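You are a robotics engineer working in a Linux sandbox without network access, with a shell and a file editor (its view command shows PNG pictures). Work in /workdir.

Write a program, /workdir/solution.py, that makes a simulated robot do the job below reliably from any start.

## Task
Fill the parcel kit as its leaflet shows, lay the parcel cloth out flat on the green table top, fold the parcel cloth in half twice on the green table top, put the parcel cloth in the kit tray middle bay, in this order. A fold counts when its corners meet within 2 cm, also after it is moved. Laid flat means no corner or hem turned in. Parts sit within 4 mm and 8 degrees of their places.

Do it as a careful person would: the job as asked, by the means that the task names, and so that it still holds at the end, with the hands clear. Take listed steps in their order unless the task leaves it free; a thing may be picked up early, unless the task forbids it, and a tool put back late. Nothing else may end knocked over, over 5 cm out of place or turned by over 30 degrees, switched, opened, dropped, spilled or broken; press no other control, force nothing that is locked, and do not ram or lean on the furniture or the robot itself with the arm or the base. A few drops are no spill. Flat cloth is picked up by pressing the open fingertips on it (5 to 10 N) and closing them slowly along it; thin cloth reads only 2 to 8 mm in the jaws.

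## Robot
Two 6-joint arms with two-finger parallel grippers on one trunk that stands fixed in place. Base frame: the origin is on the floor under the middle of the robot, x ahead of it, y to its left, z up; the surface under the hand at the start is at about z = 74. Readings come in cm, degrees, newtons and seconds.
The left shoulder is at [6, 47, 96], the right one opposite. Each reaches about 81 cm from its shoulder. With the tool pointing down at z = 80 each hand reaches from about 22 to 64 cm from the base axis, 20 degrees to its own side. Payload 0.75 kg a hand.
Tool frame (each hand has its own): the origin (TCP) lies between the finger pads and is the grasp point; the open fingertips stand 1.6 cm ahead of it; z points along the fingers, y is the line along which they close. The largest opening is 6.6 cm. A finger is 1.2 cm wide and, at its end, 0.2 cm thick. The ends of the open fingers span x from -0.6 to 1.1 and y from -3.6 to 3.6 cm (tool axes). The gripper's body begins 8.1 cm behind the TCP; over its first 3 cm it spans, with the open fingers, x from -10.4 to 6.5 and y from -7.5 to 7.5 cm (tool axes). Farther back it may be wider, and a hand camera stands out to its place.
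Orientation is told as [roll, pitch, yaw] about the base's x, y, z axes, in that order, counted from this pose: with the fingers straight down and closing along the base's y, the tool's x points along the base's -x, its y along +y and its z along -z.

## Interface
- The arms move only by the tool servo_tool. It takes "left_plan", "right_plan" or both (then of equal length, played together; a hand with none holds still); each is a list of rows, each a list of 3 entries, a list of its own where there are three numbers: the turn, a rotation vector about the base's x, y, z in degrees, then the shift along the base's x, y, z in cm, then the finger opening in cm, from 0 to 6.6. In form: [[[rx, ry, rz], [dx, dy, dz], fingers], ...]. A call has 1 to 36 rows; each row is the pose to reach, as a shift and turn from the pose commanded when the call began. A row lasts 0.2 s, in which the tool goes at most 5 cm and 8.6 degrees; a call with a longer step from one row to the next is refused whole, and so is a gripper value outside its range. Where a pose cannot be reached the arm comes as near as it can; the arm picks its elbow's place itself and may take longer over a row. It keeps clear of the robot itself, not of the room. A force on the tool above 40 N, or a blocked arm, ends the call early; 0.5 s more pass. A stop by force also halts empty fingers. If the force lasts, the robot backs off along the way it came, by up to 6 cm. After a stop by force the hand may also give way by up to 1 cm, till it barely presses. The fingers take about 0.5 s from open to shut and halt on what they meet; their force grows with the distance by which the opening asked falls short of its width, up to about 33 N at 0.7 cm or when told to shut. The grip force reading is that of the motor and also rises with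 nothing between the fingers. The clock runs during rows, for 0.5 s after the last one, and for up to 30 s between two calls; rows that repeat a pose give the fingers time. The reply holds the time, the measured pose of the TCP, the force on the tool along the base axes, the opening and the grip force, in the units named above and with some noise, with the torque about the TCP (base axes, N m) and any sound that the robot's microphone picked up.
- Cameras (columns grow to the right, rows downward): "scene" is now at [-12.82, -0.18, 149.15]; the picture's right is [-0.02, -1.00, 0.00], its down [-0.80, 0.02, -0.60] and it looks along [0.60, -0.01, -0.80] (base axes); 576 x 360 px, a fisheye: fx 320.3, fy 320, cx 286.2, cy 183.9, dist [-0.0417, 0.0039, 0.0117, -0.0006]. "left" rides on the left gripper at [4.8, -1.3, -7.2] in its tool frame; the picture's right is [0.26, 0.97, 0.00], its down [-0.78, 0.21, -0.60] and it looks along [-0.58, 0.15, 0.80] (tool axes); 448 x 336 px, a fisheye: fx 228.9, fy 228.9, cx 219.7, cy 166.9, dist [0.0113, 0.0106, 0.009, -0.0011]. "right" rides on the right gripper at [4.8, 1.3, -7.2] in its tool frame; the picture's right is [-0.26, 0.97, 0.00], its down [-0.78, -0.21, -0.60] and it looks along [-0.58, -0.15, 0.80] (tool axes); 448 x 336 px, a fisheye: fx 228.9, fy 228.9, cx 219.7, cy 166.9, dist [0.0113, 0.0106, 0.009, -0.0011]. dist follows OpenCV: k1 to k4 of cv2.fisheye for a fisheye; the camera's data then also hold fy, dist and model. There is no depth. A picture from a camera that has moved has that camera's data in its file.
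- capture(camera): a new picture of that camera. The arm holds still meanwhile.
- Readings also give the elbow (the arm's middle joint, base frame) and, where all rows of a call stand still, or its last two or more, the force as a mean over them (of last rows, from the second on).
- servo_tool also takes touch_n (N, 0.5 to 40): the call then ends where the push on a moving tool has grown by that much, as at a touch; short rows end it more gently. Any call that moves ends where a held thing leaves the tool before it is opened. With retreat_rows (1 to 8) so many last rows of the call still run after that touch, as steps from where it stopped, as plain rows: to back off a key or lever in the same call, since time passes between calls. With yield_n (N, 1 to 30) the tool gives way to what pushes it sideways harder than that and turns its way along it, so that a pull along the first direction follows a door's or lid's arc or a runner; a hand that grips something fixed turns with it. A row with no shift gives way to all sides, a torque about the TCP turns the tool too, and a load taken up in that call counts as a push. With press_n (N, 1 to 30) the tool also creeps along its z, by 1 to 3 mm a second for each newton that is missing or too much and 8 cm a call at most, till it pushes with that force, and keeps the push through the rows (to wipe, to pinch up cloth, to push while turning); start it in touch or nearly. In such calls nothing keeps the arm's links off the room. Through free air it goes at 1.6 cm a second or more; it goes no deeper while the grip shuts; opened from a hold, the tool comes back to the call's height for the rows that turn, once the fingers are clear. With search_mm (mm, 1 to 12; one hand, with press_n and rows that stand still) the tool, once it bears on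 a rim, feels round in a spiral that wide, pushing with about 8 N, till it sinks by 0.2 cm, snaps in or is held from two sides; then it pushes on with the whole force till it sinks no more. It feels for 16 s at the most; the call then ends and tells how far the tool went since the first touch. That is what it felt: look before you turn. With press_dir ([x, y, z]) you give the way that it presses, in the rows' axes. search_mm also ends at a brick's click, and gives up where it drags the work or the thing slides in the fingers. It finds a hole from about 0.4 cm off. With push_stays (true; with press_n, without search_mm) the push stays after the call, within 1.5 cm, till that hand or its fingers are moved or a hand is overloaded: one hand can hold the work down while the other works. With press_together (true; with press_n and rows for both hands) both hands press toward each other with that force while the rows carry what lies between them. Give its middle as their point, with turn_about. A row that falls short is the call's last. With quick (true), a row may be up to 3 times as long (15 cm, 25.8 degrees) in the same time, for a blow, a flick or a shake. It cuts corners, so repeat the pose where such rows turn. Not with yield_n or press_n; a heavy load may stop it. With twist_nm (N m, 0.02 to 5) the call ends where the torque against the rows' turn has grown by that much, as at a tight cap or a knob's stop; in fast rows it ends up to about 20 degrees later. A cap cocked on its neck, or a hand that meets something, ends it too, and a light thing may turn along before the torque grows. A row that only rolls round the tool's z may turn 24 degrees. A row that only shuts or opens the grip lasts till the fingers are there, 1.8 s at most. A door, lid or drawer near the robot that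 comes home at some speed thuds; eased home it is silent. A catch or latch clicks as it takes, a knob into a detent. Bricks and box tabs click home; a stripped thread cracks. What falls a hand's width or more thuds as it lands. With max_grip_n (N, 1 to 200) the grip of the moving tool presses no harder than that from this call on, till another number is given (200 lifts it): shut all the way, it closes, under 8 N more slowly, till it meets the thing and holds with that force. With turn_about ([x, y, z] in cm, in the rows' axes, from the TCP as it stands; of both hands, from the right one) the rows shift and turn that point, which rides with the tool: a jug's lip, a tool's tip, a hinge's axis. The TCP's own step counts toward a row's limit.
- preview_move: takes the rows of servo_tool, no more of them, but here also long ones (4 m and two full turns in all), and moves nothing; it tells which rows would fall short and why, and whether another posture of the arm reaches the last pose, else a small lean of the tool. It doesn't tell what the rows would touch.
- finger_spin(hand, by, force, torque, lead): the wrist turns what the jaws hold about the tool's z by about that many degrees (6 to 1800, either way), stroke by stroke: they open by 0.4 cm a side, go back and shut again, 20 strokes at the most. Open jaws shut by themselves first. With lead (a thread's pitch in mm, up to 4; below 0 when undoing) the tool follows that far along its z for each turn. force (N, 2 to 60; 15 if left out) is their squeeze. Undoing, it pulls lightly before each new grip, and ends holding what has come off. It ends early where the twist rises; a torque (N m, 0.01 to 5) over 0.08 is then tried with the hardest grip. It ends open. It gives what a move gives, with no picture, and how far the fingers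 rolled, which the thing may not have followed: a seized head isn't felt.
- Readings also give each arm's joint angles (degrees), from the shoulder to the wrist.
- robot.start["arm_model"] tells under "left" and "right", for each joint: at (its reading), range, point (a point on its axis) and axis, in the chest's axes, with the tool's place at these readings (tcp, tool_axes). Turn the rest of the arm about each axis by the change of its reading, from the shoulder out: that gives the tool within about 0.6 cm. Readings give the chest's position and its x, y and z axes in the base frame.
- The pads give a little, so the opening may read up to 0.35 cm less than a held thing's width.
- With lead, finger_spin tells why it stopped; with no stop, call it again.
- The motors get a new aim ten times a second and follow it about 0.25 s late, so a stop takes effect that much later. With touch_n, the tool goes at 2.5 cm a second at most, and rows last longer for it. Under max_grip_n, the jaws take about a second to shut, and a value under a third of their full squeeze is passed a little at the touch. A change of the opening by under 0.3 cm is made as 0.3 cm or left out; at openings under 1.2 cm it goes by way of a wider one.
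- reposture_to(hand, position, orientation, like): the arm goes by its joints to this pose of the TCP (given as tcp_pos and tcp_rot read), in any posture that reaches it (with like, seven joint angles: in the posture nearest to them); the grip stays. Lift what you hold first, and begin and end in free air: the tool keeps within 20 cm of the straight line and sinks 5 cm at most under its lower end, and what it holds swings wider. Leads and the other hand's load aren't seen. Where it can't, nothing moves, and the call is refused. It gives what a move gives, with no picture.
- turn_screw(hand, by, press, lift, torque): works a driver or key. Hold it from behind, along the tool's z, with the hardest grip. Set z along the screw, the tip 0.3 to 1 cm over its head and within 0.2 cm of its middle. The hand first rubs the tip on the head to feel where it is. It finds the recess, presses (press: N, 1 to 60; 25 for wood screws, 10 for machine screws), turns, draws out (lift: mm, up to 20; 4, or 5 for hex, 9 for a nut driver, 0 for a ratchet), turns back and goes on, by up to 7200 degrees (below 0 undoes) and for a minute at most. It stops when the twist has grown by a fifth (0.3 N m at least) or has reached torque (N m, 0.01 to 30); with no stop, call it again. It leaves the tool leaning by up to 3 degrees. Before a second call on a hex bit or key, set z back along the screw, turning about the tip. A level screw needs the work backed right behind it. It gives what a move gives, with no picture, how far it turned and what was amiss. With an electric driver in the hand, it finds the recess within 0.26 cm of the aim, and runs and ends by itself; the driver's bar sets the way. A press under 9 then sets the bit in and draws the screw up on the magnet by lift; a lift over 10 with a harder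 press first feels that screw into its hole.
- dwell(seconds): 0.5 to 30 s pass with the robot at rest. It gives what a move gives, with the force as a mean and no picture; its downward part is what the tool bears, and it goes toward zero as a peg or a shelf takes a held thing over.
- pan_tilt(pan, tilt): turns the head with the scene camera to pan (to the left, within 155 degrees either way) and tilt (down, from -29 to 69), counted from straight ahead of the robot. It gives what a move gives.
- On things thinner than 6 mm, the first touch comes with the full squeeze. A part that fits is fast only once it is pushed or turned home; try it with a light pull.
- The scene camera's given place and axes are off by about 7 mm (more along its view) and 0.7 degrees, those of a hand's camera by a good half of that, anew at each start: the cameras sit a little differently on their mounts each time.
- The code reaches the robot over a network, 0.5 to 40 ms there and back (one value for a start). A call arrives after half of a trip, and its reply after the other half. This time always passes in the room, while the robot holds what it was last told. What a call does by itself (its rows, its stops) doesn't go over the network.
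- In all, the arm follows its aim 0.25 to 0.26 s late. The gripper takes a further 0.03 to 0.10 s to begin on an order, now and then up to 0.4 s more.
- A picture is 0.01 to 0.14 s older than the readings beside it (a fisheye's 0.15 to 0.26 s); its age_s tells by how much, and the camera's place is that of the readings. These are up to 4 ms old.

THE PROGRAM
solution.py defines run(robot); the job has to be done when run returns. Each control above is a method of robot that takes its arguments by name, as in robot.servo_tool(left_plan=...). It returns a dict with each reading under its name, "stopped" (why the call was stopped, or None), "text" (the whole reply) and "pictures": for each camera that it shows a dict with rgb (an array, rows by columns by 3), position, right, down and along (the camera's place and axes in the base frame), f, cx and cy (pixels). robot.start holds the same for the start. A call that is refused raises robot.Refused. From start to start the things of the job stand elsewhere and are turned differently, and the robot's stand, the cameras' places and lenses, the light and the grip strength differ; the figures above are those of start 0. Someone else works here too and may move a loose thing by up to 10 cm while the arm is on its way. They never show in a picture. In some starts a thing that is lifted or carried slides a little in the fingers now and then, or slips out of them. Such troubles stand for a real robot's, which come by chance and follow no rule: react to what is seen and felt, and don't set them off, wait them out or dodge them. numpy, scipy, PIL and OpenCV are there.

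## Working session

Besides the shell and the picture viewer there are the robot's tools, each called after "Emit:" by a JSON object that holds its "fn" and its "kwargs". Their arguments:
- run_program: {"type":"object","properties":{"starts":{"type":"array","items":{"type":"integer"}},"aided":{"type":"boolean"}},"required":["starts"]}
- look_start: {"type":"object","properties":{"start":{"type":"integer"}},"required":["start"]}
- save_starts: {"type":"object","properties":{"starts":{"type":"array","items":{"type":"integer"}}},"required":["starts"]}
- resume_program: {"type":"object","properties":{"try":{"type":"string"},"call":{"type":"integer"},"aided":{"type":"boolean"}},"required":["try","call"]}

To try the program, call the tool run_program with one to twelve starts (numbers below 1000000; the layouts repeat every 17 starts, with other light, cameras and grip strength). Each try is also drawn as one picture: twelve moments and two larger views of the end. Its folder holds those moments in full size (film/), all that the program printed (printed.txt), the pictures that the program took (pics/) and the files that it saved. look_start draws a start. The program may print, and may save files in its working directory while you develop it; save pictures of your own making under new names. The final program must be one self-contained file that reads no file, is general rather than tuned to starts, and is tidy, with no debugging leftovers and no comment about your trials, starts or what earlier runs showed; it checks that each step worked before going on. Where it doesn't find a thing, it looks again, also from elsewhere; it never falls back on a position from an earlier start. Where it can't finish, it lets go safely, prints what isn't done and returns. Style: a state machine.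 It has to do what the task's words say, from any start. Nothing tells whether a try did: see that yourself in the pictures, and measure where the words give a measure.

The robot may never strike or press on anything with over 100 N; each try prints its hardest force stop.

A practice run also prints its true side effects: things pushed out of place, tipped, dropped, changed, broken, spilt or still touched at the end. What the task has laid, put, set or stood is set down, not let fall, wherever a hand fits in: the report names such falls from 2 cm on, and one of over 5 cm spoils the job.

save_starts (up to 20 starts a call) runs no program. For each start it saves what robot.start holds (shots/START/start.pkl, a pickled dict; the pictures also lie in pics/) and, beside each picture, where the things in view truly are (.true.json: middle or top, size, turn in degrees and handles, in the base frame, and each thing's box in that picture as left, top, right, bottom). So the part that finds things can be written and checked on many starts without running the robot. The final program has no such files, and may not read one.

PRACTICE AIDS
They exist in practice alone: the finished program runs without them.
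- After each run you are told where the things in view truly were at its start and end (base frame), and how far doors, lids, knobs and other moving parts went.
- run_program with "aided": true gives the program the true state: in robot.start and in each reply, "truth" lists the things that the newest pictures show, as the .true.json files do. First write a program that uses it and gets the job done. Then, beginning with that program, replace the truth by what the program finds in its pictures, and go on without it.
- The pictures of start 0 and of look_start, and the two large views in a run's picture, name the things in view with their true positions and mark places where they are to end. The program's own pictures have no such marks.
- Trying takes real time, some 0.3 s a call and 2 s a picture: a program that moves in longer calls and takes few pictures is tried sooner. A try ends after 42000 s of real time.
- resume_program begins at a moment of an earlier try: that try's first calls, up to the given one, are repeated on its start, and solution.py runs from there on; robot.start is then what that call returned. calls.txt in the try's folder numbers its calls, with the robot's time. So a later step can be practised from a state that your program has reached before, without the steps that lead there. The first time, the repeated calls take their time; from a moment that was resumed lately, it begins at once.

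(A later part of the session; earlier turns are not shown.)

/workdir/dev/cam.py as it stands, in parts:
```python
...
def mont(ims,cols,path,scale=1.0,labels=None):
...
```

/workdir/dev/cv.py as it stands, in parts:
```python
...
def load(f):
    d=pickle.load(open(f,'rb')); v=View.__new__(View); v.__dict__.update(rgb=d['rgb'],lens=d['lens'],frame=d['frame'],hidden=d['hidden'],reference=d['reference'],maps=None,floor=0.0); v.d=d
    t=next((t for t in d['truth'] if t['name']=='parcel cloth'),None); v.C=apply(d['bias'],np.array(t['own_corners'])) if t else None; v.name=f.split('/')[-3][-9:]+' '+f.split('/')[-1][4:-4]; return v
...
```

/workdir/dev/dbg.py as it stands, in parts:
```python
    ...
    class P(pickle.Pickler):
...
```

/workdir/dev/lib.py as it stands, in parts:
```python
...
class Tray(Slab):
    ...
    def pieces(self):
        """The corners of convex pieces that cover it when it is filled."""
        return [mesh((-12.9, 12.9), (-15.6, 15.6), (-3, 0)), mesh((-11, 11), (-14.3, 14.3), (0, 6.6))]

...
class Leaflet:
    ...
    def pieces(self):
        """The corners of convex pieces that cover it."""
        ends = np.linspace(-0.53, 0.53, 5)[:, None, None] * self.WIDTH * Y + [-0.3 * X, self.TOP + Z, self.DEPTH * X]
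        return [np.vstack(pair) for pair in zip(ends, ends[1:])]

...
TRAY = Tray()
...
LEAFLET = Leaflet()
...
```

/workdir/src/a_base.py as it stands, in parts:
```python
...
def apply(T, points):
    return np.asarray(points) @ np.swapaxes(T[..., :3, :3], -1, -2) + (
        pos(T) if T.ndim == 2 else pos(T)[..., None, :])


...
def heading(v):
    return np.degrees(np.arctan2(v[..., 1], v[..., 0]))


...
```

View /workdir/pics/a.png

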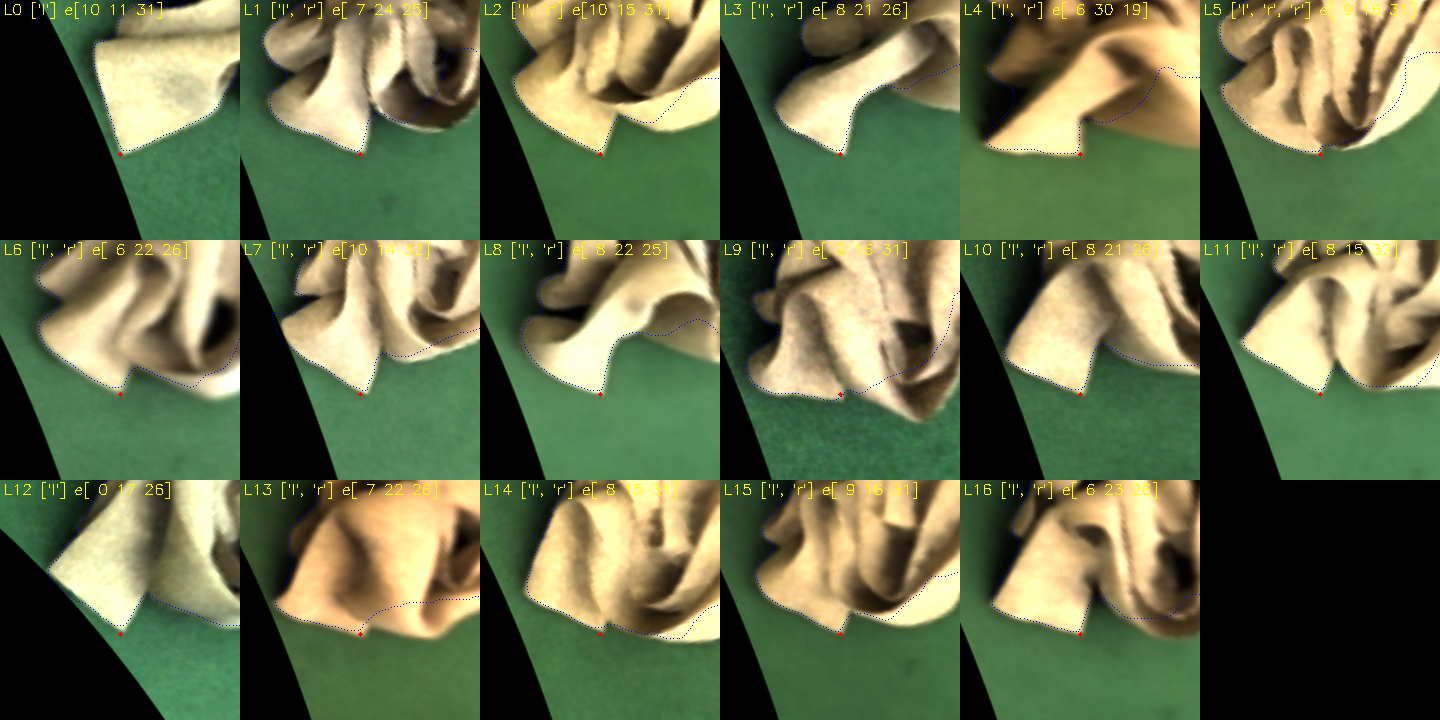

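```bash
cd /workdir
cat src/d_rig.py
```

```text
# ---------------------------------------------------------------- the robot in its room

class Thing:
    """Something on the table or in a hand; T is None while its place is not known."""

    def __init__(self, shape, T=None):
        self.shape, self.T, self.placed = shape, T, False
        self.handled = 0

    def distance(self, points):
        return self.shape.distance(apply(inv(self.T), points))

    @property
    def middle(self):
        return apply(self.T, self.shape.length / 2 * Z) if isinstance(self.shape, Part) else pos(self.T)

    @property
    def top(self):
        return TABLE + (27 if self.shape is LEAFLET else 10)

    @property
    def standing(self):
        return self.T[2, 2] > 0.9


class Rig:
    """Moves the arms clear of what is known to stand about, and takes pictures."""

    def __init__(self, robot):
        self.robot = robot
        self.arms = self.left, self.right = [Arm(name, robot.start) for name in ("left", "right")]
        self.things = []
        self.calibration = self.reference = None

    def other(self, arm):
        return self.left if arm is self.right else self.right

    def call(self, name, **arguments):
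        try:
            reply = getattr(self.robot, name)(**arguments)
        except self.robot.Refused as refusal:
            raise Retry(f"{name} was refused: {refusal}")
        dbg.STATE['n'] += 1; dbg.STATE['t'] = reply.get('time', dbg.STATE['t']); dbg.STATE['truth'] = reply.get('truth') or dbg.STATE.get('truth')  # DBG
        if reply.get('stopped'): log('stopped', reply['stopped'][:110])  # DBG
        if "left_tcp_pos" in reply:
            for arm in self.arms:
                arm.read(reply)
                if reply.get("stopped"):
                    arm.resync()
        return reply

    # ------------------------------------------------------------ moving

    def follow(self, paths, free=True, openings=None, cloth=None, **options):
        """Plays joint paths together, the fingers going evenly to any openings; free: nothing is to be touched.

        With cloth ("held" or "pressed") the move goes on after a finger has lost touch with it.
        """
        count = max(len(path) for path in paths.values()) + 1
        grips = {arm: np.full(count, arm.grip) for arm in paths}
        for arm, opening in (openings or {}).items():
            arm.grip = opening
            grips[arm] = np.interp(np.arange(count), (-1, count - 2), (arm.width, opening)).clip(0, OPEN)
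        paths = {arm: np.vstack([path] + [path[-1]] * (count - len(path))) for arm, path in paths.items()}
        plans = {arm: arm.commands(path) for arm, path in paths.items()}
        starts, done, shortfalls = {arm: arm.joints for arm in paths}, 0, 0
        while done < count:
            rows = {arm: self.rows(arm, poses[done:done + 36], grips[arm][done:]) for arm, poses in plans.items()}
            length = min(len(r) for r in rows.values())
            reply = self.call("servo_tool", **{arm.name + "_plan": r[:length] for arm, r in rows.items()}, **options)
            slip = cloth and re.search(r"row (\d+).*left the tool", reply["stopped"] or "")
            if slip:
                for arm in paths if cloth == "pressed" else ():
                    arm.command = arm.fk(arm.q)
                done += max(1, min(int(slip[1]), length - 1))
                continue
            if reply["stopped"]:
                return reply["stopped"]
            for arm, r in rows.items():
                spin, shift, _ = r[length - 1]
                arm.command = pose(pos(arm.command) + shift, rot(spin) @ arm.command[:3, :3])
            if any(norm(pos(arm.command) - pos(arm.fk(arm.q))) > 5 for arm in paths):
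                for arm in paths:
                    arm.resync()
                shortfalls += 1
                log('short', done, length, count, [arm.tcp for arm in paths])  # DBG
                if not cloth or shortfalls > 8:
                    return "the arm fell short"
                gaps = sum(norm(pos(poses[done:done + length]) - pos(arm.command)) for arm, poses in plans.items())
                length = min(gaps.argmin() + 2, count - done - 1)
            done += length
        for arm, path in paths.items():
            if free:
                arm.learn(path[-1] - (path[-4] if count > 3 else starts[arm]))
        return None

    @staticmethod
    def rows(arm, poses, grips):
        """Servo rows to as many of these poses as one call can take."""
        rows, last = [], np.zeros(6)
        for T, grip in zip(poses, grips):
            row = np.r_[rotvec(T[:3, :3] @ arm.command[:3, :3].T), pos(T) - pos(arm.command)]
            excess = max(norm(row[:3] - last[:3]) / 8.4, norm(row[3:] - last[3:]) / 4.9)
            if excess > 1 and rows:
                break
            last = row / max(excess, 1)
            rows.append([last[:3].tolist(), last[3:].tolist(), float(grip)])
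        return rows

    def must(self, paths, **options):
        stopped = self.follow(paths, **options)
        if stopped:
            raise Retry(f"a move was stopped: {stopped}")

    def slide(self, arm, *poses, step=3.0, **options):
        """Moves the tool straight through these poses."""
        self.must({arm: self.way(arm, poses, step)}, **options)

    @staticmethod
    def way(arm, poses, step):
        path = np.vstack([arm.line(A, B, step) for A, B in zip([arm.tcp, *poses], poses)])
        if np.abs(np.diff(np.vstack([arm.joints, path]), axis=0)).max() > 40:
            raise Retry(f"the {arm.name} arm cannot go that way")
        return path

    def glide(self, stops, step=2.0, **options):
        """Moves the tools in step with each other, each straight through its list of poses."""
        stops = {arm: [arm.tcp, *poses] for arm, poses in stops.items()}
        legs = {arm: [(A, pos(B) - pos(A), rotvec(B[:3, :3] @ A[:3, :3].T)) for A, B in zip(poses, poses[1:])]
                for arm, poses in stops.items()}
        rows = np.max([[max(norm(shift) / step, norm(spin) / 6, 1e-3) for _, shift, spin in own]
                       for own in legs.values()], 0)
        ends = np.r_[0, np.cumsum(rows)]
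        moments = np.interp(eased(ends[-1]) * ends[-1], ends, np.arange(len(ends)))
        paths = {}
        for arm, own in legs.items():
            index = np.minimum(moments.astype(int), len(own) - 1)
            poses = [pose(pos(own[k][0]) + s * own[k][1], rot(s * own[k][2]) @ own[k][0][:3, :3])
                     for k, s in zip(index, moments - index)]
            paths[arm] = arm.ik(np.array(poses))[0]
            if np.abs(np.diff(np.vstack([arm.joints, paths[arm]]), axis=0)).max() > 40:
                raise Retry(f"the {arm.name} arm cannot go that way")
        self.must(paths, **options)

    def settle(self, arm, T, point=(0, 0, 0), within=0.06):
        """Corrects the last bit, until this point of the tool is over its place at T."""
        for _ in range(4):
            miss = apply(arm.tcp, point) - apply(T, point)
            log('settle', miss) if VERBOSE else 0  # DBG
            if norm(miss * (1, 1, 0.3)) < within:
                return
            self.must({arm: arm.ik(T)[0][None]})

    def fingers(self, openings, force=200, step=OPEN):
        """Opens or shuts the fingers by so many cm a row; tells whether nothing stopped them."""
        for attempt in range(3):
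            count = int(np.ceil(max(abs(opening - arm.width) for arm, opening in openings.items()) / step))
            plans = {}
            for arm, opening in openings.items():
                arm.grip = float(np.clip(opening, 0, OPEN))
                widths = np.r_[np.linspace(min(arm.width, OPEN), arm.grip, count + 1)[1:], arm.grip].clip(0)
                plans[arm.name + "_plan"] = [[[0, 0, 0], [0, 0, 0], width] for width in widths.tolist()]
            if not self.call("servo_tool", max_grip_n=force, **plans)["stopped"]:
                return attempt == 0
        raise Retry("the fingers keep being stopped")

    # ------------------------------------------------------------ keeping clear

    def clearance(self, arm, poses, opening=None, ignore=(), alone=False, loaded=False):
        """For each tool pose, the arm's least distance from the things, the stand and the other arm."""
        centres, radii = arm.balls(poses, max(arm.width, arm.grip) if opening is None else opening)
        allowance = 2.0 * (radii == 0)
        if loaded and arm.load:
            skin = arm.load.shape.skin
            centres = np.concatenate([centres, apply(poses @ arm.held, skin)], -2)
            radii, allowance = (np.r_[values, np.zeros(len(skin))] for values in (radii, allowance))
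        above = (centres[..., 2] - radii - TABLE + allowance).min(-1)
        gaps = box_distance(centres - np.mean(STAND, 0), (STAND[1] - STAND[0]) / 2)
        carried = [a.load for a in self.arms]
        for thing in self.things:
            if thing.T is not None and thing not in ignore and thing not in carried:
                near = centres[..., 2] - radii < thing.top + 4
                gaps[near] = np.minimum(gaps[near], thing.distance(centres[near]))
        least = np.minimum((gaps - radii).min(-1), above)
        other = self.other(arm)
        if not alone and norm(pos(other.tcp) - pos(other.park)) > 8:
            least = np.minimum(least, apart((centres, radii), other.balls(other.tcp, other.width)))
        return least

    def effort(self, arm, poses, starts, opening, ignore):
        """What it costs to bring the tool from starts to poses; infinite where it cannot."""
        (q, margin), (q_start, margin_start) = arm.ik(poses), arm.ik(starts)
        margin = np.minimum(margin, margin_start)
        able = (margin > 1) & (np.abs(q - q_start).max(-1) < 60)
        gaps = np.full(len(poses), np.inf)
        for share in (0,) if starts is poses else (0, 0.25, 1):
            if able.any():
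                ways = shifted(poses[able], share * (pos(starts) - pos(poses))[able])
                gaps[able] = np.minimum(gaps[able], self.clearance(arm, ways, opening, ignore, alone=True))
                able &= gaps > 0.05
        return np.where(able, 1.2 * np.maximum(0, 1.8 - gaps) ** 2 + np.maximum(0, 1 - margin / 10)
                        + np.abs(q[:, 5] - arm.joints[5]) / 250, np.inf)

    def route(self, arm, goal, ignore=()):
        """A joint path to the goal that keeps clear of everything."""
        here, end = arm.tcp, arm.ik(goal)[0]
        ends = self.clearance(arm, np.array([here, goal]), ignore=ignore, loaded=True)

        def raised(T, height):
            inward = np.arange(0, 13, 2)[:, None] * unit((arm.shoulder - pos(T)) * (1, 1, 0))
            poses = shifted(T, (max(0, height - T[2, 3]) * Z + inward) * (height > T[2, 3]))
            return poses[(arm.ik(poses)[1] > -1).argmax()]

        def ways():
            yield arm.sweep(arm.joints, end)
            middles = [None] + [arm.ik(pose(arm.shoulder + turn(2, yaw) @ (out, 0, up), tool(yaw)))[0]
                                for out, up in ((28, 8), (22, 14)) for yaw in
                                heading(pos(np.array([here, goal])) - arm.shoulder)]
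            for middle, height in itertools.product(middles, (89, 94, 99, 104, 110)):
                A, B = raised(here, height), raised(goal, height)
                stops, margins = arm.ik(np.array([A, B]))
                if margins.min() > -2:
                    stops = stops if middle is None else [stops[0], middle, stops[1]]
                    yield np.vstack([arm.line(here, A)] * int(A[2, 3] > here[2, 3])
                                    + [arm.sweep(a, b) for a, b in zip(stops, stops[1:])]
                                    + [arm.line(B, goal)] * int(B[2, 3] > goal[2, 3]))

        best = (-np.inf, None)
        for path in ways():
            fine = np.vstack([path, (path + np.vstack([arm.joints, path[:-1]])) / 2])
            poses = arm.fk(fine)
            wanted = np.minimum(3.0, np.min([gap + 0.12 * norm(pos(poses) - pos(T))
                                             for gap, T in zip(ends, (here, goal))], 0))
            spare = (self.clearance(arm, poses, ignore=ignore, loaded=True) - wanted).min()
            if spare > -0.3:
                return path
            best = max(best, (spare, path), key=lambda entry: entry[0])
        log('route: tight', best[0], ends, here, goal)  # DBG
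        if best[0] < -1.5:
            raise Retry(f"no free way for the {arm.name} arm")
        return best[1]

    def go(self, arm, goal, ignore=()):
        self.must({arm: self.route(arm, goal, ignore)})

    def go_all(self, goals):
        """Moves the arms to their goals, together where their ways keep apart."""
        if len(goals) == 2:
            try:
                paths = {arm: self.route(arm, goal) for arm, goal in goals.items()}
            except Retry:
                paths = None
            if paths:
                rows = np.arange(max(map(len, paths.values())))
                balls = [arm.balls(arm.fk(path[np.minimum(rows, len(path) - 1)]), OPEN) for arm, path in paths.items()]
                if apart(*balls).min() > 3:
                    return self.must(paths)
        for arm in sorted(goals, key=lambda a: -self.clearance(a, goals[a][None])[0]):
            self.go(arm, goals[arm])

    def rise(self, arm):
        """Lifts the tool out from among the things."""
        T = arm.tcp
        if T[2, 3] < 88:
            way = unit(Z - T[:3, 2]) * (90 - T[2, 3])
            self.follow({arm: self.way(arm, [shifted(T, way)], 2.0)})

    def park(self, *arms):
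        self.go_all({arm: arm.park for arm in arms if norm(pos(arm.tcp) - pos(arm.park)) > 3})

    # ------------------------------------------------------------ looking

    def picture(self, arm=None):
        """A view from this arm's camera, or from the head."""
        name = arm.name if arm else "scene"
        picture = self.call("capture", camera=name)["pictures"][name]
        if arm:
            view = View(picture, arm.tcp @ arm.mount, self.reference)
            view.arm, view.q = arm, arm.q
            view.hide_fingers(arm.tcp, arm.width)
            if arm.width > OPEN - 0.2:
                arm.sight = copy.copy(view)
                view.hidden = view.hidden.copy()
        else:
            self.calibration = self.calibration or Calibration(self.arms, camera_pose(picture))
            view = View(picture, self.calibration.scene, self.reference)
            self.reference = view.reference
        for seen in self.arms:
            if seen is not arm:
                centres, radii = seen.balls(seen.tcp, seen.width)
                view.hide_balls(centres, np.maximum(radii, 0.5))
        return view

    def viewpoint(self, arm, target, distance, yaws=range(-165, 181, 15), pitches=(15, 0, 30, -15, -30, -45),
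                  rolls=(0,), points=None):
        """A tool pose from which the camera has the target, and most of the points, in the free part of its picture."""
        angles = mesh(yaws, pitches, rolls)
        R = tool(*angles.T)
        poses = pose(target - R @ (distance * unit(np.array([-0.25, 0, 1])) + pos(arm.mount)), R)
        q, margin = arm.ik(poses)
        cost = (np.abs(q - arm.joints).max(1) / 90 + np.abs(angles[:, 1] - pitches[0]) / 30
                + 100 * (margin < 3) + 100 * (self.clearance(arm, poses, loaded=True) < 3))
        for k in np.flatnonzero(cost < 100) if points is not None else ():
            arm.sight.frame = poses[k] @ arm.mount
            cost[k] += 20 * (1 - arm.sight.sees(points).mean())
        return poses[cost.argmin()] if cost.min() < 100 else None


def apart(one, two):
    """The least gap between two sets of balls."""
    (a, ra), (b, rb) = one, two
    square = (a * a).sum(-1)[..., None] + (b * b).sum(-1)[..., None, :] - 2 * a @ np.swapaxes(b, -1, -2)
    return (np.sqrt(np.maximum(square, 0)) - ra[:, None] - rb).min((-1, -2))
```

```bash
cd /workdir/dev; cat > t47.py <<'E'
from cv import *
H=pickle.load(open('/tmp/heaps.pkl','rb')); by={}
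for h in H: by[int(h[0].split('start')[1])%17]=h
for l in sorted(by):
    run,o,vs,C=by[l]; d=vs[0].d; P=np.vstack([apply(d['leaflet'],p) for p in LEAFLET.pieces()]); P=P[P[:,2]<75]; Q=apply(d['tray'],TRAY.pieces()[0])
    k=P[:,1].argsort()[:3]
    print(l,'tray',d['tray'][:2,3].round(1),'yaw %.0f'%heading(d['tray'][:3,0]),'far-left',Q[:,0].max().round(1),Q[:,1].max().round(1),'leaflet right',P[k,:2].round(0).tolist(),'gap %.1f'%(P[:,1].min()-Q[:,1].max()))
print({t['name'] for t in by[0][2][0].d['truth']})
ims=[by[l][2][0].rgb for l in (0,5,12,3)]
mont(ims,2,'/workdir/pics/a.png',1.2,['0','5','12','3'])
E
python3 t47.py; grep -n "def pressing" -A12 ../src/a_base.py; grep -n "^class Arm" -A30 ../src/a_base.py | head -50
```

```text
0 tray [ 33.8 -32.8] yaw 1 far-left 46.9 -17.1 leaflet right [[53.0, 15.0], [72.0, 16.0], [52.0, 27.0]] gap 32.6
1 tray [ 40.1 -42.6] yaw 1 far-left 53.2 -26.9 leaflet right [[80.0, 9.0], [60.0, 10.0], [80.0, 20.0]] gap 36.1
2 tray [ 35.  -37.7] yaw 1 far-left 48.1 -22.0 leaflet right [[71.0, 11.0], [52.0, 12.0], [71.0, 22.0]] gap 33.3
3 tray [ 33.7 -48.1] yaw -1 far-left 46.7 -32.4 leaflet right [[74.0, -2.0], [54.0, -2.0], [74.0, 9.0]] gap 30.2
4 tray [ 39.4 -52.9] yaw 0 far-left 52.4 -37.2 leaflet right [[78.0, -7.0], [59.0, -6.0], [79.0, 4.0]] gap 30.3
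5 tray [ 34.4 -48.2] yaw 0 far-left 47.4 -32.5 leaflet right [[67.0, -5.0], [48.0, -4.0], [68.0, 6.0]] gap 27.2
6 tray [ 39.  -42.7] yaw 0 far-left 52.0 -27.0 leaflet right [[80.0, 3.0], [60.0, 3.0], [80.0, 14.0]] gap 30.2
7 tray [ 33.6 -38.2] yaw -0 far-left 46.6 -22.5 leaflet right [[76.0, 15.0], [56.0, 15.0], [76.0, 26.0]] gap 37.3
8 tray [ 38.5 -43.1] yaw -1 far-left 51.8 -27.2 leaflet right [[73.0, 4.0], [54.0, 6.0], [74.0, 15.0]] gap 31.5
9 tray [ 39.9 -42.8] yaw -1 far-left 53.0 -27.0 leaflet right [[59.0, 0.0], [78.0, 2.0], [58.0, 11.0]] gap 27.1
10 tray [ 33.8 -37.9] yaw 0 far-left 46.7 -22.2 leaflet right [[55.0, 6.0], [75.0, 6.0], [55.0, 17.0]] gap 28.0
11 tray [ 33.3 -42.6] yaw -0 far-left 46.3 -27.0 leaflet right [[70.0, 6.0], [50.0, 8.0], [71.0, 17.0]] gap 33.1
12 tray [ 38.4 -43.3] yaw 1 far-left 51.5 -27.5 leaflet right [[78.0, 9.0], [59.0, 9.0], [79.0, 20.0]] gap 36.2
13 tray [ 34.4 -47.6] yaw 0 far-left 47.4 -32.0 leaflet right [[53.0, 5.0], [72.0, 5.0], [53.0, 16.0]] gap 36.9
14 tray [ 38.4 -42.8] yaw 1 far-left 51.5 -27.1 leaflet right [[77.0, 2.0], [57.0, 2.0], [77.0, 13.0]] gap 29.1
15 tray [ 33.6 -47.9] yaw -0 far-left 46.6 -32.3 leaflet right [[57.0, 5.0], [76.0, 5.0], [57.0, 16.0]] gap 37.0
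16 tray [ 39.1 -42.6] yaw 0 far-left 52.0 -27.0 leaflet right [[61.0, 5.0], [80.0, 6.0], [60.0, 16.0]] gap 31.7
{'pink foam block', 'black foam block', 'parcel cloth', 'parcel seal', 'parcel kit leaflet', 'green table top', 'wax stick', 'kit tray middle bay', 'thread reel', 'kit tray', 'candle', 'gum bottle'}
259:    def pressing(self, q, force):
260-        """The joint angles to aim at so that the tool, held up at q, presses straight down."""
261-        levers = np.degrees(self.fk(q + 0.01 * np.eye(6))[:, 2, 3] - self.fk(q)[2, 3])
262-        return q - force * levers * self.trail[1]
263-
264-    def commands(self, path):
265-        """The poses to command for a path, leading each joint by what it trails."""
266-        moves = np.diff(np.vstack([self.joints, path]), axis=0)
267-        leads = np.sign(moves) * (np.abs(moves) > 0.012)
268-        for k in range(1, len(path)):
269-            if not moves[k].any():
270-                leads[k] = leads[k - 1]
271-        if np.abs(moves).sum(0).max() < 1:
143:class Arm:
144-    """Kinematics, shape, calibration and servo state of one arm."""
145-
146-    BODY = np.array([[x, y, -9.2, 2.4] for x in (-1.3, 1.3) for y in (-5.6, -2.8, 0, 2.8, 5.6)]
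147-                    + [[-8.6, 0, -11.3, 3.0], [-5.0, 0, -12.0, 1.8], [5.2, 0, -7.9, 2.0]]
148-                    + [[0, 0, z, 4.0] for z in (-13.5, -17.0, -20.5)])
149-
150-    def __init__(self, name, start):
151-        model = start["arm_model"][name]
152-        points, at = np.array(model["point"]), np.array(model["at"])
153-        self.name = name
154-        self.sign = np.sign(model["axis"][0][2])
155-        self.shoulder = points[1] + start["chest position"]
156-        upper = points[3] - points[1]
157-        self.lengths = norm(np.array([upper, points[5] - points[3], model["tcp"] - points[5]]))
158-        outward = upper @ turn(2, self.sign * at[0])[:, 0]
159-        self.crank = np.degrees(np.arctan2(outward, upper[2])) - at[1]
160-        self.low, self.high = np.array(model["range"])[[0, 1, 3, 4, 5, 6]].T + [[3], [-3]]
161-        self.low[[0, 2, 3, 4]], self.high[[0, 2, 3]] = (-100, 21, -110, 13), (110, 160, 110)
162-        self.offsets = np.zeros(6)
163-        self.read(start)
164-        mount = inv(self.fk(self.q)) @ camera_pose(start["pictures"][name])
165-        self.mount = pose((4.83, 1.28 * np.sign(mount[1, 3]), -7.25), mount[:3, :3])
166-        self.command = pose(np.array(start[name + "_tcp_pos"]) + 0.9 * Z, DOWN)
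167-        self.grip = OPEN
168-        self.load = self.held = self.taken = self.sight = None
169-        self.verified = False
170-        self.leads = np.zeros(6)
171-        # Per joint: friction's dead band, sag per N m of weight, and what else it trails by just here.
172-        self.trail = np.array([[0.23, 0.43, 0.43, 0.14, 0.11, 0.38], [0, 0.14, 0.15, 0.9, 0.9, 0], [0] * 6])
173-        self.doubt = np.diag(np.r_[[0.3] * 6, 0.25 * self.trail[0], [0, 0.04, 0.04, 0.4, 0.4, 0.4], [0.1] * 6] ** 2)
```

```bash
cd /workdir; ls; wc -l src/*.py; cat src/g_cloth.py
```

```text
dev
pics
runs
shots
solution.py
src
src_014
src_015
src_016
src_016b
src_017
src_020
start0
   327 src/a_base.py
   565 src/b_vision.py
    58 src/c_calib.py
   315 src/d_rig.py
   275 src/e_find.py
   132 src/e_outline.py
   558 src/f_kit.py
   293 src/g_cloth.py
   489 src/h_cloth.py
   161 src/z_job.py
  3173 total
# ---------------------------------------------------------------- handling cloth

LEANS = np.array([np.zeros(3)] + [angle * axis for angle in (12, 24, 36, 48) for axis in ring(12)])
LEANED = np.array([rot(lean) for lean in LEANS])


def trailing(end, away, length, drag, slack=0.0):
    """Stops that lay hanging cloth down so that it trails from just short of end in the direction away.

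    It hangs taut all the way, so its tail is dragged a little; any slack is piled up halfway along.
    """
    laid, dragged, piled = np.array([[-0.12, 0.04, 0.16, 0.33, 0.55, 0.78, 0.92], [0, 0.25, 0.6, 0.7, 0.8, 0.9, 0.97],
                                     [1, 1, 1, 1, 0, 0, 0]])[..., None]
    length -= slack
    return (end + (length * (1 - laid.clip(0)) ** 1.7 + drag * (1 - dragged)) * away
            + (length * (1 - laid) + slack * piled + 0.7) * Z)


def upright_yaw(T):
    return heading(swing(T[:3, 2], -Z) @ T[:3, 1]) - 90


def contact(T):
    """The point of the shut fingertips that bears on the table at this pose, in the tool's axes."""
    return PAD - 0.85 * np.clip(T[..., 2, :1] / 0.2, -1, 1) * X


class Grab:
    """A pinch: the open fingertips stand about a point, and the hand moves on by its draw while they shut.

    They close along a heading, give or take the slack; the heel raises the finger on the heading's side.
    The cloth is then carried through the stops (places for the fingertips, with the hand's spins about
    the vertical) to the landing, a pinch that is undone.
    """

    def __init__(self, point, closing, opening, draw=np.zeros(3), slack=0, heel=0.0):
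        self.point, self.closing, self.opening, self.draw, self.slack = point, closing, opening, draw, slack
        self.heel = rot(heel * turn(2, closing - 90)[:, 0])
        self.stops, self.spins, self.leans, self.landing = (), (), np.zeros(3), None

    @property
    def shut(self):
        return self.point + self.draw

    def attitudes(self, yaw):
        """The orientations of the tool that serve at this yaw, and their costs."""
        pitches = np.arange(-48, 49, 4)
        return self.heel @ tool(yaw, pitches), (pitches / 28) ** 2

    def widen(self, by):
        """Opens it wider, on the side to which the hand draws; tells how far that moves the shut fingers."""
        by = min(by, OPEN - self.opening)
        shift = by / 2 * unit(self.draw)
        self.point, self.draw, self.opening = self.point + shift, self.draw + shift, self.opening + by
        return 2 * shift


class Ear:
    """A corner whose edges run along and across, with a line that leads into the cloth from so far inside them."""

    def __init__(self, tip, along, across, angle, margins):
        self.tip, self.along, self.across = tip, along, across
        self.start = tip + np.dot(margins, (along, across))
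        self.way = turn(2, angle)[:2, 0] @ (along, across)

    def at(self, depth):
        return self.start + depth * self.way

    def pinch(self, opening, heel=0.0):
        """Gathers the ear towards the inner finger, which stands still."""
        return Grab(self.at(opening / 2), heading(self.way), opening, opening / 2 * self.way, heel=heel)


class Hands:
    """Pinches cloth with one hand or both, carries it and lays it down."""

    def __init__(self, rig, cloth):
        self.rig, self.cloth = rig, cloth

    @property
    def holding(self):
        return [arm for arm in self.rig.arms if arm.grip == 0 and not arm.load and arm.width > 0.07]

    # ------------------------------------------------------------ planning

    def stances(self, arm, point, yaw, lean=np.zeros(3)):
        """Poses and costs for holding the fingertips at a point, if possible with this lean."""
        R = LEANED @ rot(lean) @ tool(yaw)
        poses = pose(point - R @ PAD, R)
        return poses, (norm(LEANS) / 30) ** 2 + self.rig.effort(arm, poses, poses, 1.5, [self.cloth])

    def footings(self, arm, grab, yaw):
        """For each yaw about this one: that yaw, and poses and costs for the shut fingers."""
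        for off in range(-grab.slack, grab.slack + 1, 15):
            R, costs = grab.attitudes(yaw + off)
            poses = pose(grab.point, R) @ pose(-contact(R))
            poses[:, 2, 3] += grab.point[2] - lowest_tip(poses, grab.opening)
            efforts = self.rig.effort(arm, poses, shifted(poses, 5 * Z), grab.opening, [self.cloth])
            if grab.draw.any():
                poses = shifted(poses, grab.draw)
                efforts = np.maximum(efforts, self.rig.effort(arm, poses, poses, 1.5, [self.cloth]))
            yield yaw + off, poses, costs + (off / 25) ** 2 + efforts

    def pinches(self, arm, grab):
        return [entry for flip in (-90, 90) for entry in self.footings(arm, grab, grab.closing + flip)
                if np.isfinite(entry[2]).any()]

    def landings(self, arm, grab, yaw):
        """Poses and costs for undoing this pinch, for a hand that comes with about this yaw."""
        _, poses, costs = zip(*self.footings(arm, grab, yaw + wrap(grab.closing + 90 - yaw, 180)))
        return np.concatenate(poses), np.concatenate(costs)

    def ease(self, arm, grab):
        return min((costs.min() for _, _, costs in self.pinches(arm, grab)), default=np.inf)

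    def courses(self, arm, grab):
        """For each yaw at which the hand can pinch: the poses and costs at the pinch, each stop and the landing."""
        for yaw, poses, costs in self.pinches(arm, grab):
            last = [self.landings(arm, grab.landing, yaw + grab.spins[-1])] if grab.landing else []
            course = [(poses, costs)]
            for stop, spin, lean in zip(grab.stops, grab.spins, np.broadcast_to(grab.leans, (len(grab.stops), 3))):
                if all(np.isfinite(costs).any() for _, costs in course + last):
                    course.append(self.stances(arm, stop, yaw + spin, lean))
            if all(np.isfinite(costs).any() for _, costs in course + last):
                yield course + last

    def together(self, choices, before):
        """The cheapest cost and poses, one of each hand's choices, that keep the hands apart."""
        ranked = []
        for arm, (poses, costs) in choices.items():
            if before:
                jumps = np.abs(arm.ik(poses)[0] - arm.ik(before[arm])[0]).max(1)
                costs = np.where(jumps < 150, costs + norm(poses[:, :3, 2] - before[arm][:3, 2]), np.inf)
            best = np.argsort(costs)[:min(28, np.isfinite(costs).sum())]
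            centres, radii = arm.balls(poses[best], 2.5)
            ranked.append([(costs[k], poses[k], (own, radii)) for k, own in zip(best, centres)])
        for entries in sorted(itertools.product(*ranked), key=lambda entries: sum(e[0] for e in entries)):
            if len(entries) == 1 or apart(entries[0][2], entries[1][2]) > 2.0:
                return sum(e[0] for e in entries), {arm: e[1] for arm, e in zip(choices, entries)}
        return np.inf, None

    def plan(self, grabs):
        """The cost, and the hands' poses at the pinch, each stop and the landing."""
        def least(courses):
            return sum(costs.min() * (0.2 if k else 1) for course in courses for k, (_, costs) in enumerate(course))

        best = (np.inf, None)
        options = itertools.product(*(list(self.courses(arm, grab)) for arm, grab in grabs.items()))
        for courses in sorted(options, key=least)[:25]:
            total, plan = 0, []
            for choices in zip(*courses):
                if max(total, least(courses)) < best[0]:
                    cost, poses = self.together(dict(zip(grabs, choices)), plan and plan[-1])
                    total += cost * (0.2 if plan else 1)
                    plan.append(poses)
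            if len(plan) == len(courses[0]) and total < best[0]:
                best = (total, plan)
        return best

    def onward(self, stops, landings=None):
        """The poses that take the hands on through these stops, and to their landings; None if there are none."""
        yaws = {arm: upright_yaw(arm.tcp) for arm in stops}
        steps = [{arm: self.stances(arm, point, yaws[arm]) for arm, point in zip(stops, points)}
                 for points in zip(*stops.values())]
        if landings:
            steps.append({arm: self.landings(arm, grab, yaws[arm]) for arm, grab in landings.items()})
        plan = [{arm: arm.tcp for arm in stops}]
        for choices in steps:
            plan.append(self.together(choices, plan[-1])[1])
            if not plan[-1]:
                return None
        return plan[1:]

    # ------------------------------------------------------------ moving

    def staging(self, arm, T, away):
        """A pose in free air, farther from the other hand, from which the tool glides to T."""
        poses = np.array([shifted(T, 1.5 * away + back * unit(arm.shoulder - pos(T)) + up * Z)
                          for back, up in ((5, 3), (5, 8), (2.5, 8), (0, 8))] + [T])
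        ways = np.array([shifted(T, share * (pos(poses) - pos(T))) for share in (1, 0.7, 0.4)])
        gaps = self.rig.clearance(arm, ways.reshape(-1, 4, 4), alone=True).reshape(3, -1) + [[0], [0.5], [1]]
        return poses[np.where(arm.ik(poses)[1] > 0, np.minimum(gaps.min(0), 2.0), -np.inf).argmax()]

    def hover(self, poses, openings):
        """Brings the hands over these poses, and parks a hand that has none."""
        for arm, opening in openings.items():
            arm.grip = opening
        above = {arm: shifted(T, 5 * Z) for arm, T in poses.items()}
        goals = {arm: arm.park for arm in self.rig.arms if norm(pos(arm.tcp) - pos(arm.park)) > 3} | above
        crowded = len(above) == 2 and apart(*(arm.balls(T, OPEN) for arm, T in above.items())) < 7
        if crowded:
            middle = np.mean([pos(T) for T in above.values()], 0)
            goals = {arm: self.staging(arm, T, unit(pos(T) - middle)) for arm, T in above.items()}
        self.rig.go_all(goals)
        if crowded:
            self.rig.glide({arm: [T] for arm, T in above.items()})

    def press(self, poses, force):
        """Presses the fingertips down at these poses; gives the poses at which they bear."""
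        def push(poses):
            self.rig.must({arm: np.array([arm.pressing(arm.ik(T)[0], share * force) for share in (0, 0.4, 0.8, 1)])
                           for arm, T in poses.items()}, free=False, cloth="pressed")

        self.rig.glide({arm: [shifted(T, 0.3 * Z)] for arm, T in poses.items()}, 0.6, free=False, cloth="held")
        push(poses)
        gaps = {arm: arm.tcp[2, 3] - T[2, 3] for arm, T in poses.items()}
        others = {arm: shifted(poses[arm], (gap - 0.1 * (gap > 0)) * Z) for arm, gap in gaps.items() if abs(gap - 0.05) > 0.25}
        if others:
            push(others)
        log('pressed', [(pos(a.tcp) - pos(T), a.force, a.tcp[2, 1] * 57, a.tcp[2, 0] * 57) for a, T in poses.items()])  # DBG
        return poses | others

    def stroke(self, poses, moves, openings, force):
        """Presses the fingertips down and draws them along, while they slowly go to these openings."""
        poses = self.press(poses, force)
        rows = int(max(abs(openings[arm] - arm.width) for arm in poses) / 0.35) + 1
        shares = np.linspace(0, 1, rows + 1)[1:, None]
        paths = {arm: np.array([arm.pressing(q, force) for q in arm.ik(shifted(T, shares * moves[arm]))[0]])
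                 for arm, T in poses.items()}
        self.rig.must(paths, free=False, openings=openings, cloth="pressed", max_grip_n=200)
        log('stroked', [(pos(a.tcp) - pos(T) - moves[a], a.force, a.width) for a, T in poses.items()])  # DBG

    def lift(self, arms, height):
        """Raises the fingertips to this height, whether or not the pleats stay in them."""
        self.rig.glide({arm: [shifted(arm.tcp, (TABLE + height - lowest_tip(arm.tcp)) * Z)] for arm in arms},
                       0.9, free=False, cloth="held")

    def take(self, grabs, poses, least, force=9):
        """Pinches until each hand holds cloth of at least its given thickness."""
        for attempt in range(4):
            starts = {arm: shifted(T, -grabs[arm].draw) for arm, T in poses.items()}
            self.rig.glide({arm: [shifted(T, Z)] for arm, T in starts.items()})
            self.stroke(starts, {arm: grabs[arm].draw for arm in poses}, dict.fromkeys(poses, 0), force + attempt)
            self.lift(poses, 2.0)
            log('lifted', attempt, [(a.name, grabs[a].opening, a.width) for a in poses]); dbg.shots(self, 'pinched')  # DBG
            poses = {arm: T for arm, T in poses.items() if arm.width < (least[arm] if attempt < 2 else 0.07)}
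            if not poses:
                return
            if any(grabs[arm].draw.any() for arm in poses):
                self.undo(grabs, poses)
            poses = {arm: shifted(T, grabs[arm].widen(0.5)) for arm, T in poses.items()}
            self.rig.fingers({arm: grabs[arm].opening for arm in poses})
        raise Retry("a pinch caught no cloth")

    def carry(self, plan, step=2.0, free=False):
        if not plan:
            raise Retry("the hands cannot carry the cloth that way")
        self.rig.glide({arm: [poses[arm] for poses in plan] for arm in plan[0]}, step, free=free, cloth="held")
        if len(self.holding) < len(plan[0]):
            raise Retry("the cloth has left the fingers")

    def stretch(self, poses):
        """Draws the hands apart along y until the cloth holds them back; tells how far apart they are then."""
        (left, right), lags = self.rig.arms, []
        for _ in range(22):
            poses = {left: shifted(poses[left], 0.8 * Y), right: shifted(poses[right], -0.8 * Y)}
            self.carry([poses], 1.0)
            span = norm(apply(left.tcp, PAD) - apply(right.tcp, PAD))
            lags.append((poses[left] - poses[right] - left.tcp + right.tcp)[1, 3])
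            if lags[-1] > min(lags) + 0.8 or span > 41:
                break
        log('stretch', span, lags)  # DBG
        return span

    def undo(self, grabs, poses):
        """Opens the fingers while they press, which smooths the cloth between them."""
        self.stroke(poses, {arm: -grabs[arm].draw for arm in poses}, {arm: grabs[arm].opening for arm in poses}, 6)
        self.lift(poses, 1.8)

    def lay(self, grabs, plan):
        """Carries the cloth along the plan, undoes the pinches at its end, and draws the hands back."""
        self.carry(plan and plan[:-1] + [{arm: shifted(T, up * Z) for arm, T in plan[-1].items()} for up in (2.4, 0.9)], 1.7)
        dbg.shots(self, 'landing')  # DBG
        self.undo(grabs, plan[-1])
        self.rig.glide({arm: [shifted(arm.tcp, 7 * Z)] for arm in grabs})

    def loosen(self, arms, opening, move, way_out):
        """Opens the fingers a little while the hands make a small move, and draws them out of the cloth."""
        self.rig.glide({arm: [shifted(arm.tcp, move)] for arm in arms}, norm(move) / 4, free=False, cloth="held",
                       openings=dict.fromkeys(arms, opening))
        self.rig.glide({arm: [shifted(arm.tcp, way_out), shifted(arm.tcp, way_out + 6 * Z)] for arm in arms},
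                       1.5, free=False, cloth="held")

    def wipe(self, grabs, poses):
        """Smooths ears outward: of each hand, the inner finger pins the cloth while the other sweeps over it."""
        self.rig.glide({arm: [shifted(T, 3.5 * Z)] for arm, T in poses.items()}, 1.5, openings=dict.fromkeys(poses, 0.9))
        self.stroke(poses, {arm: -0.86 * grabs[arm].draw for arm in poses}, dict.fromkeys(poses, OPEN), 5)
        self.lift(poses, 8)

    def release(self, arms):
        self.rig.fingers({arm: 4.0 for arm in arms}, step=1.5)
        self.rig.glide({arm: [shifted(arm.tcp, 2 * Z), shifted(arm.tcp, 9 * Z)] for arm in arms}, 1.8)
```

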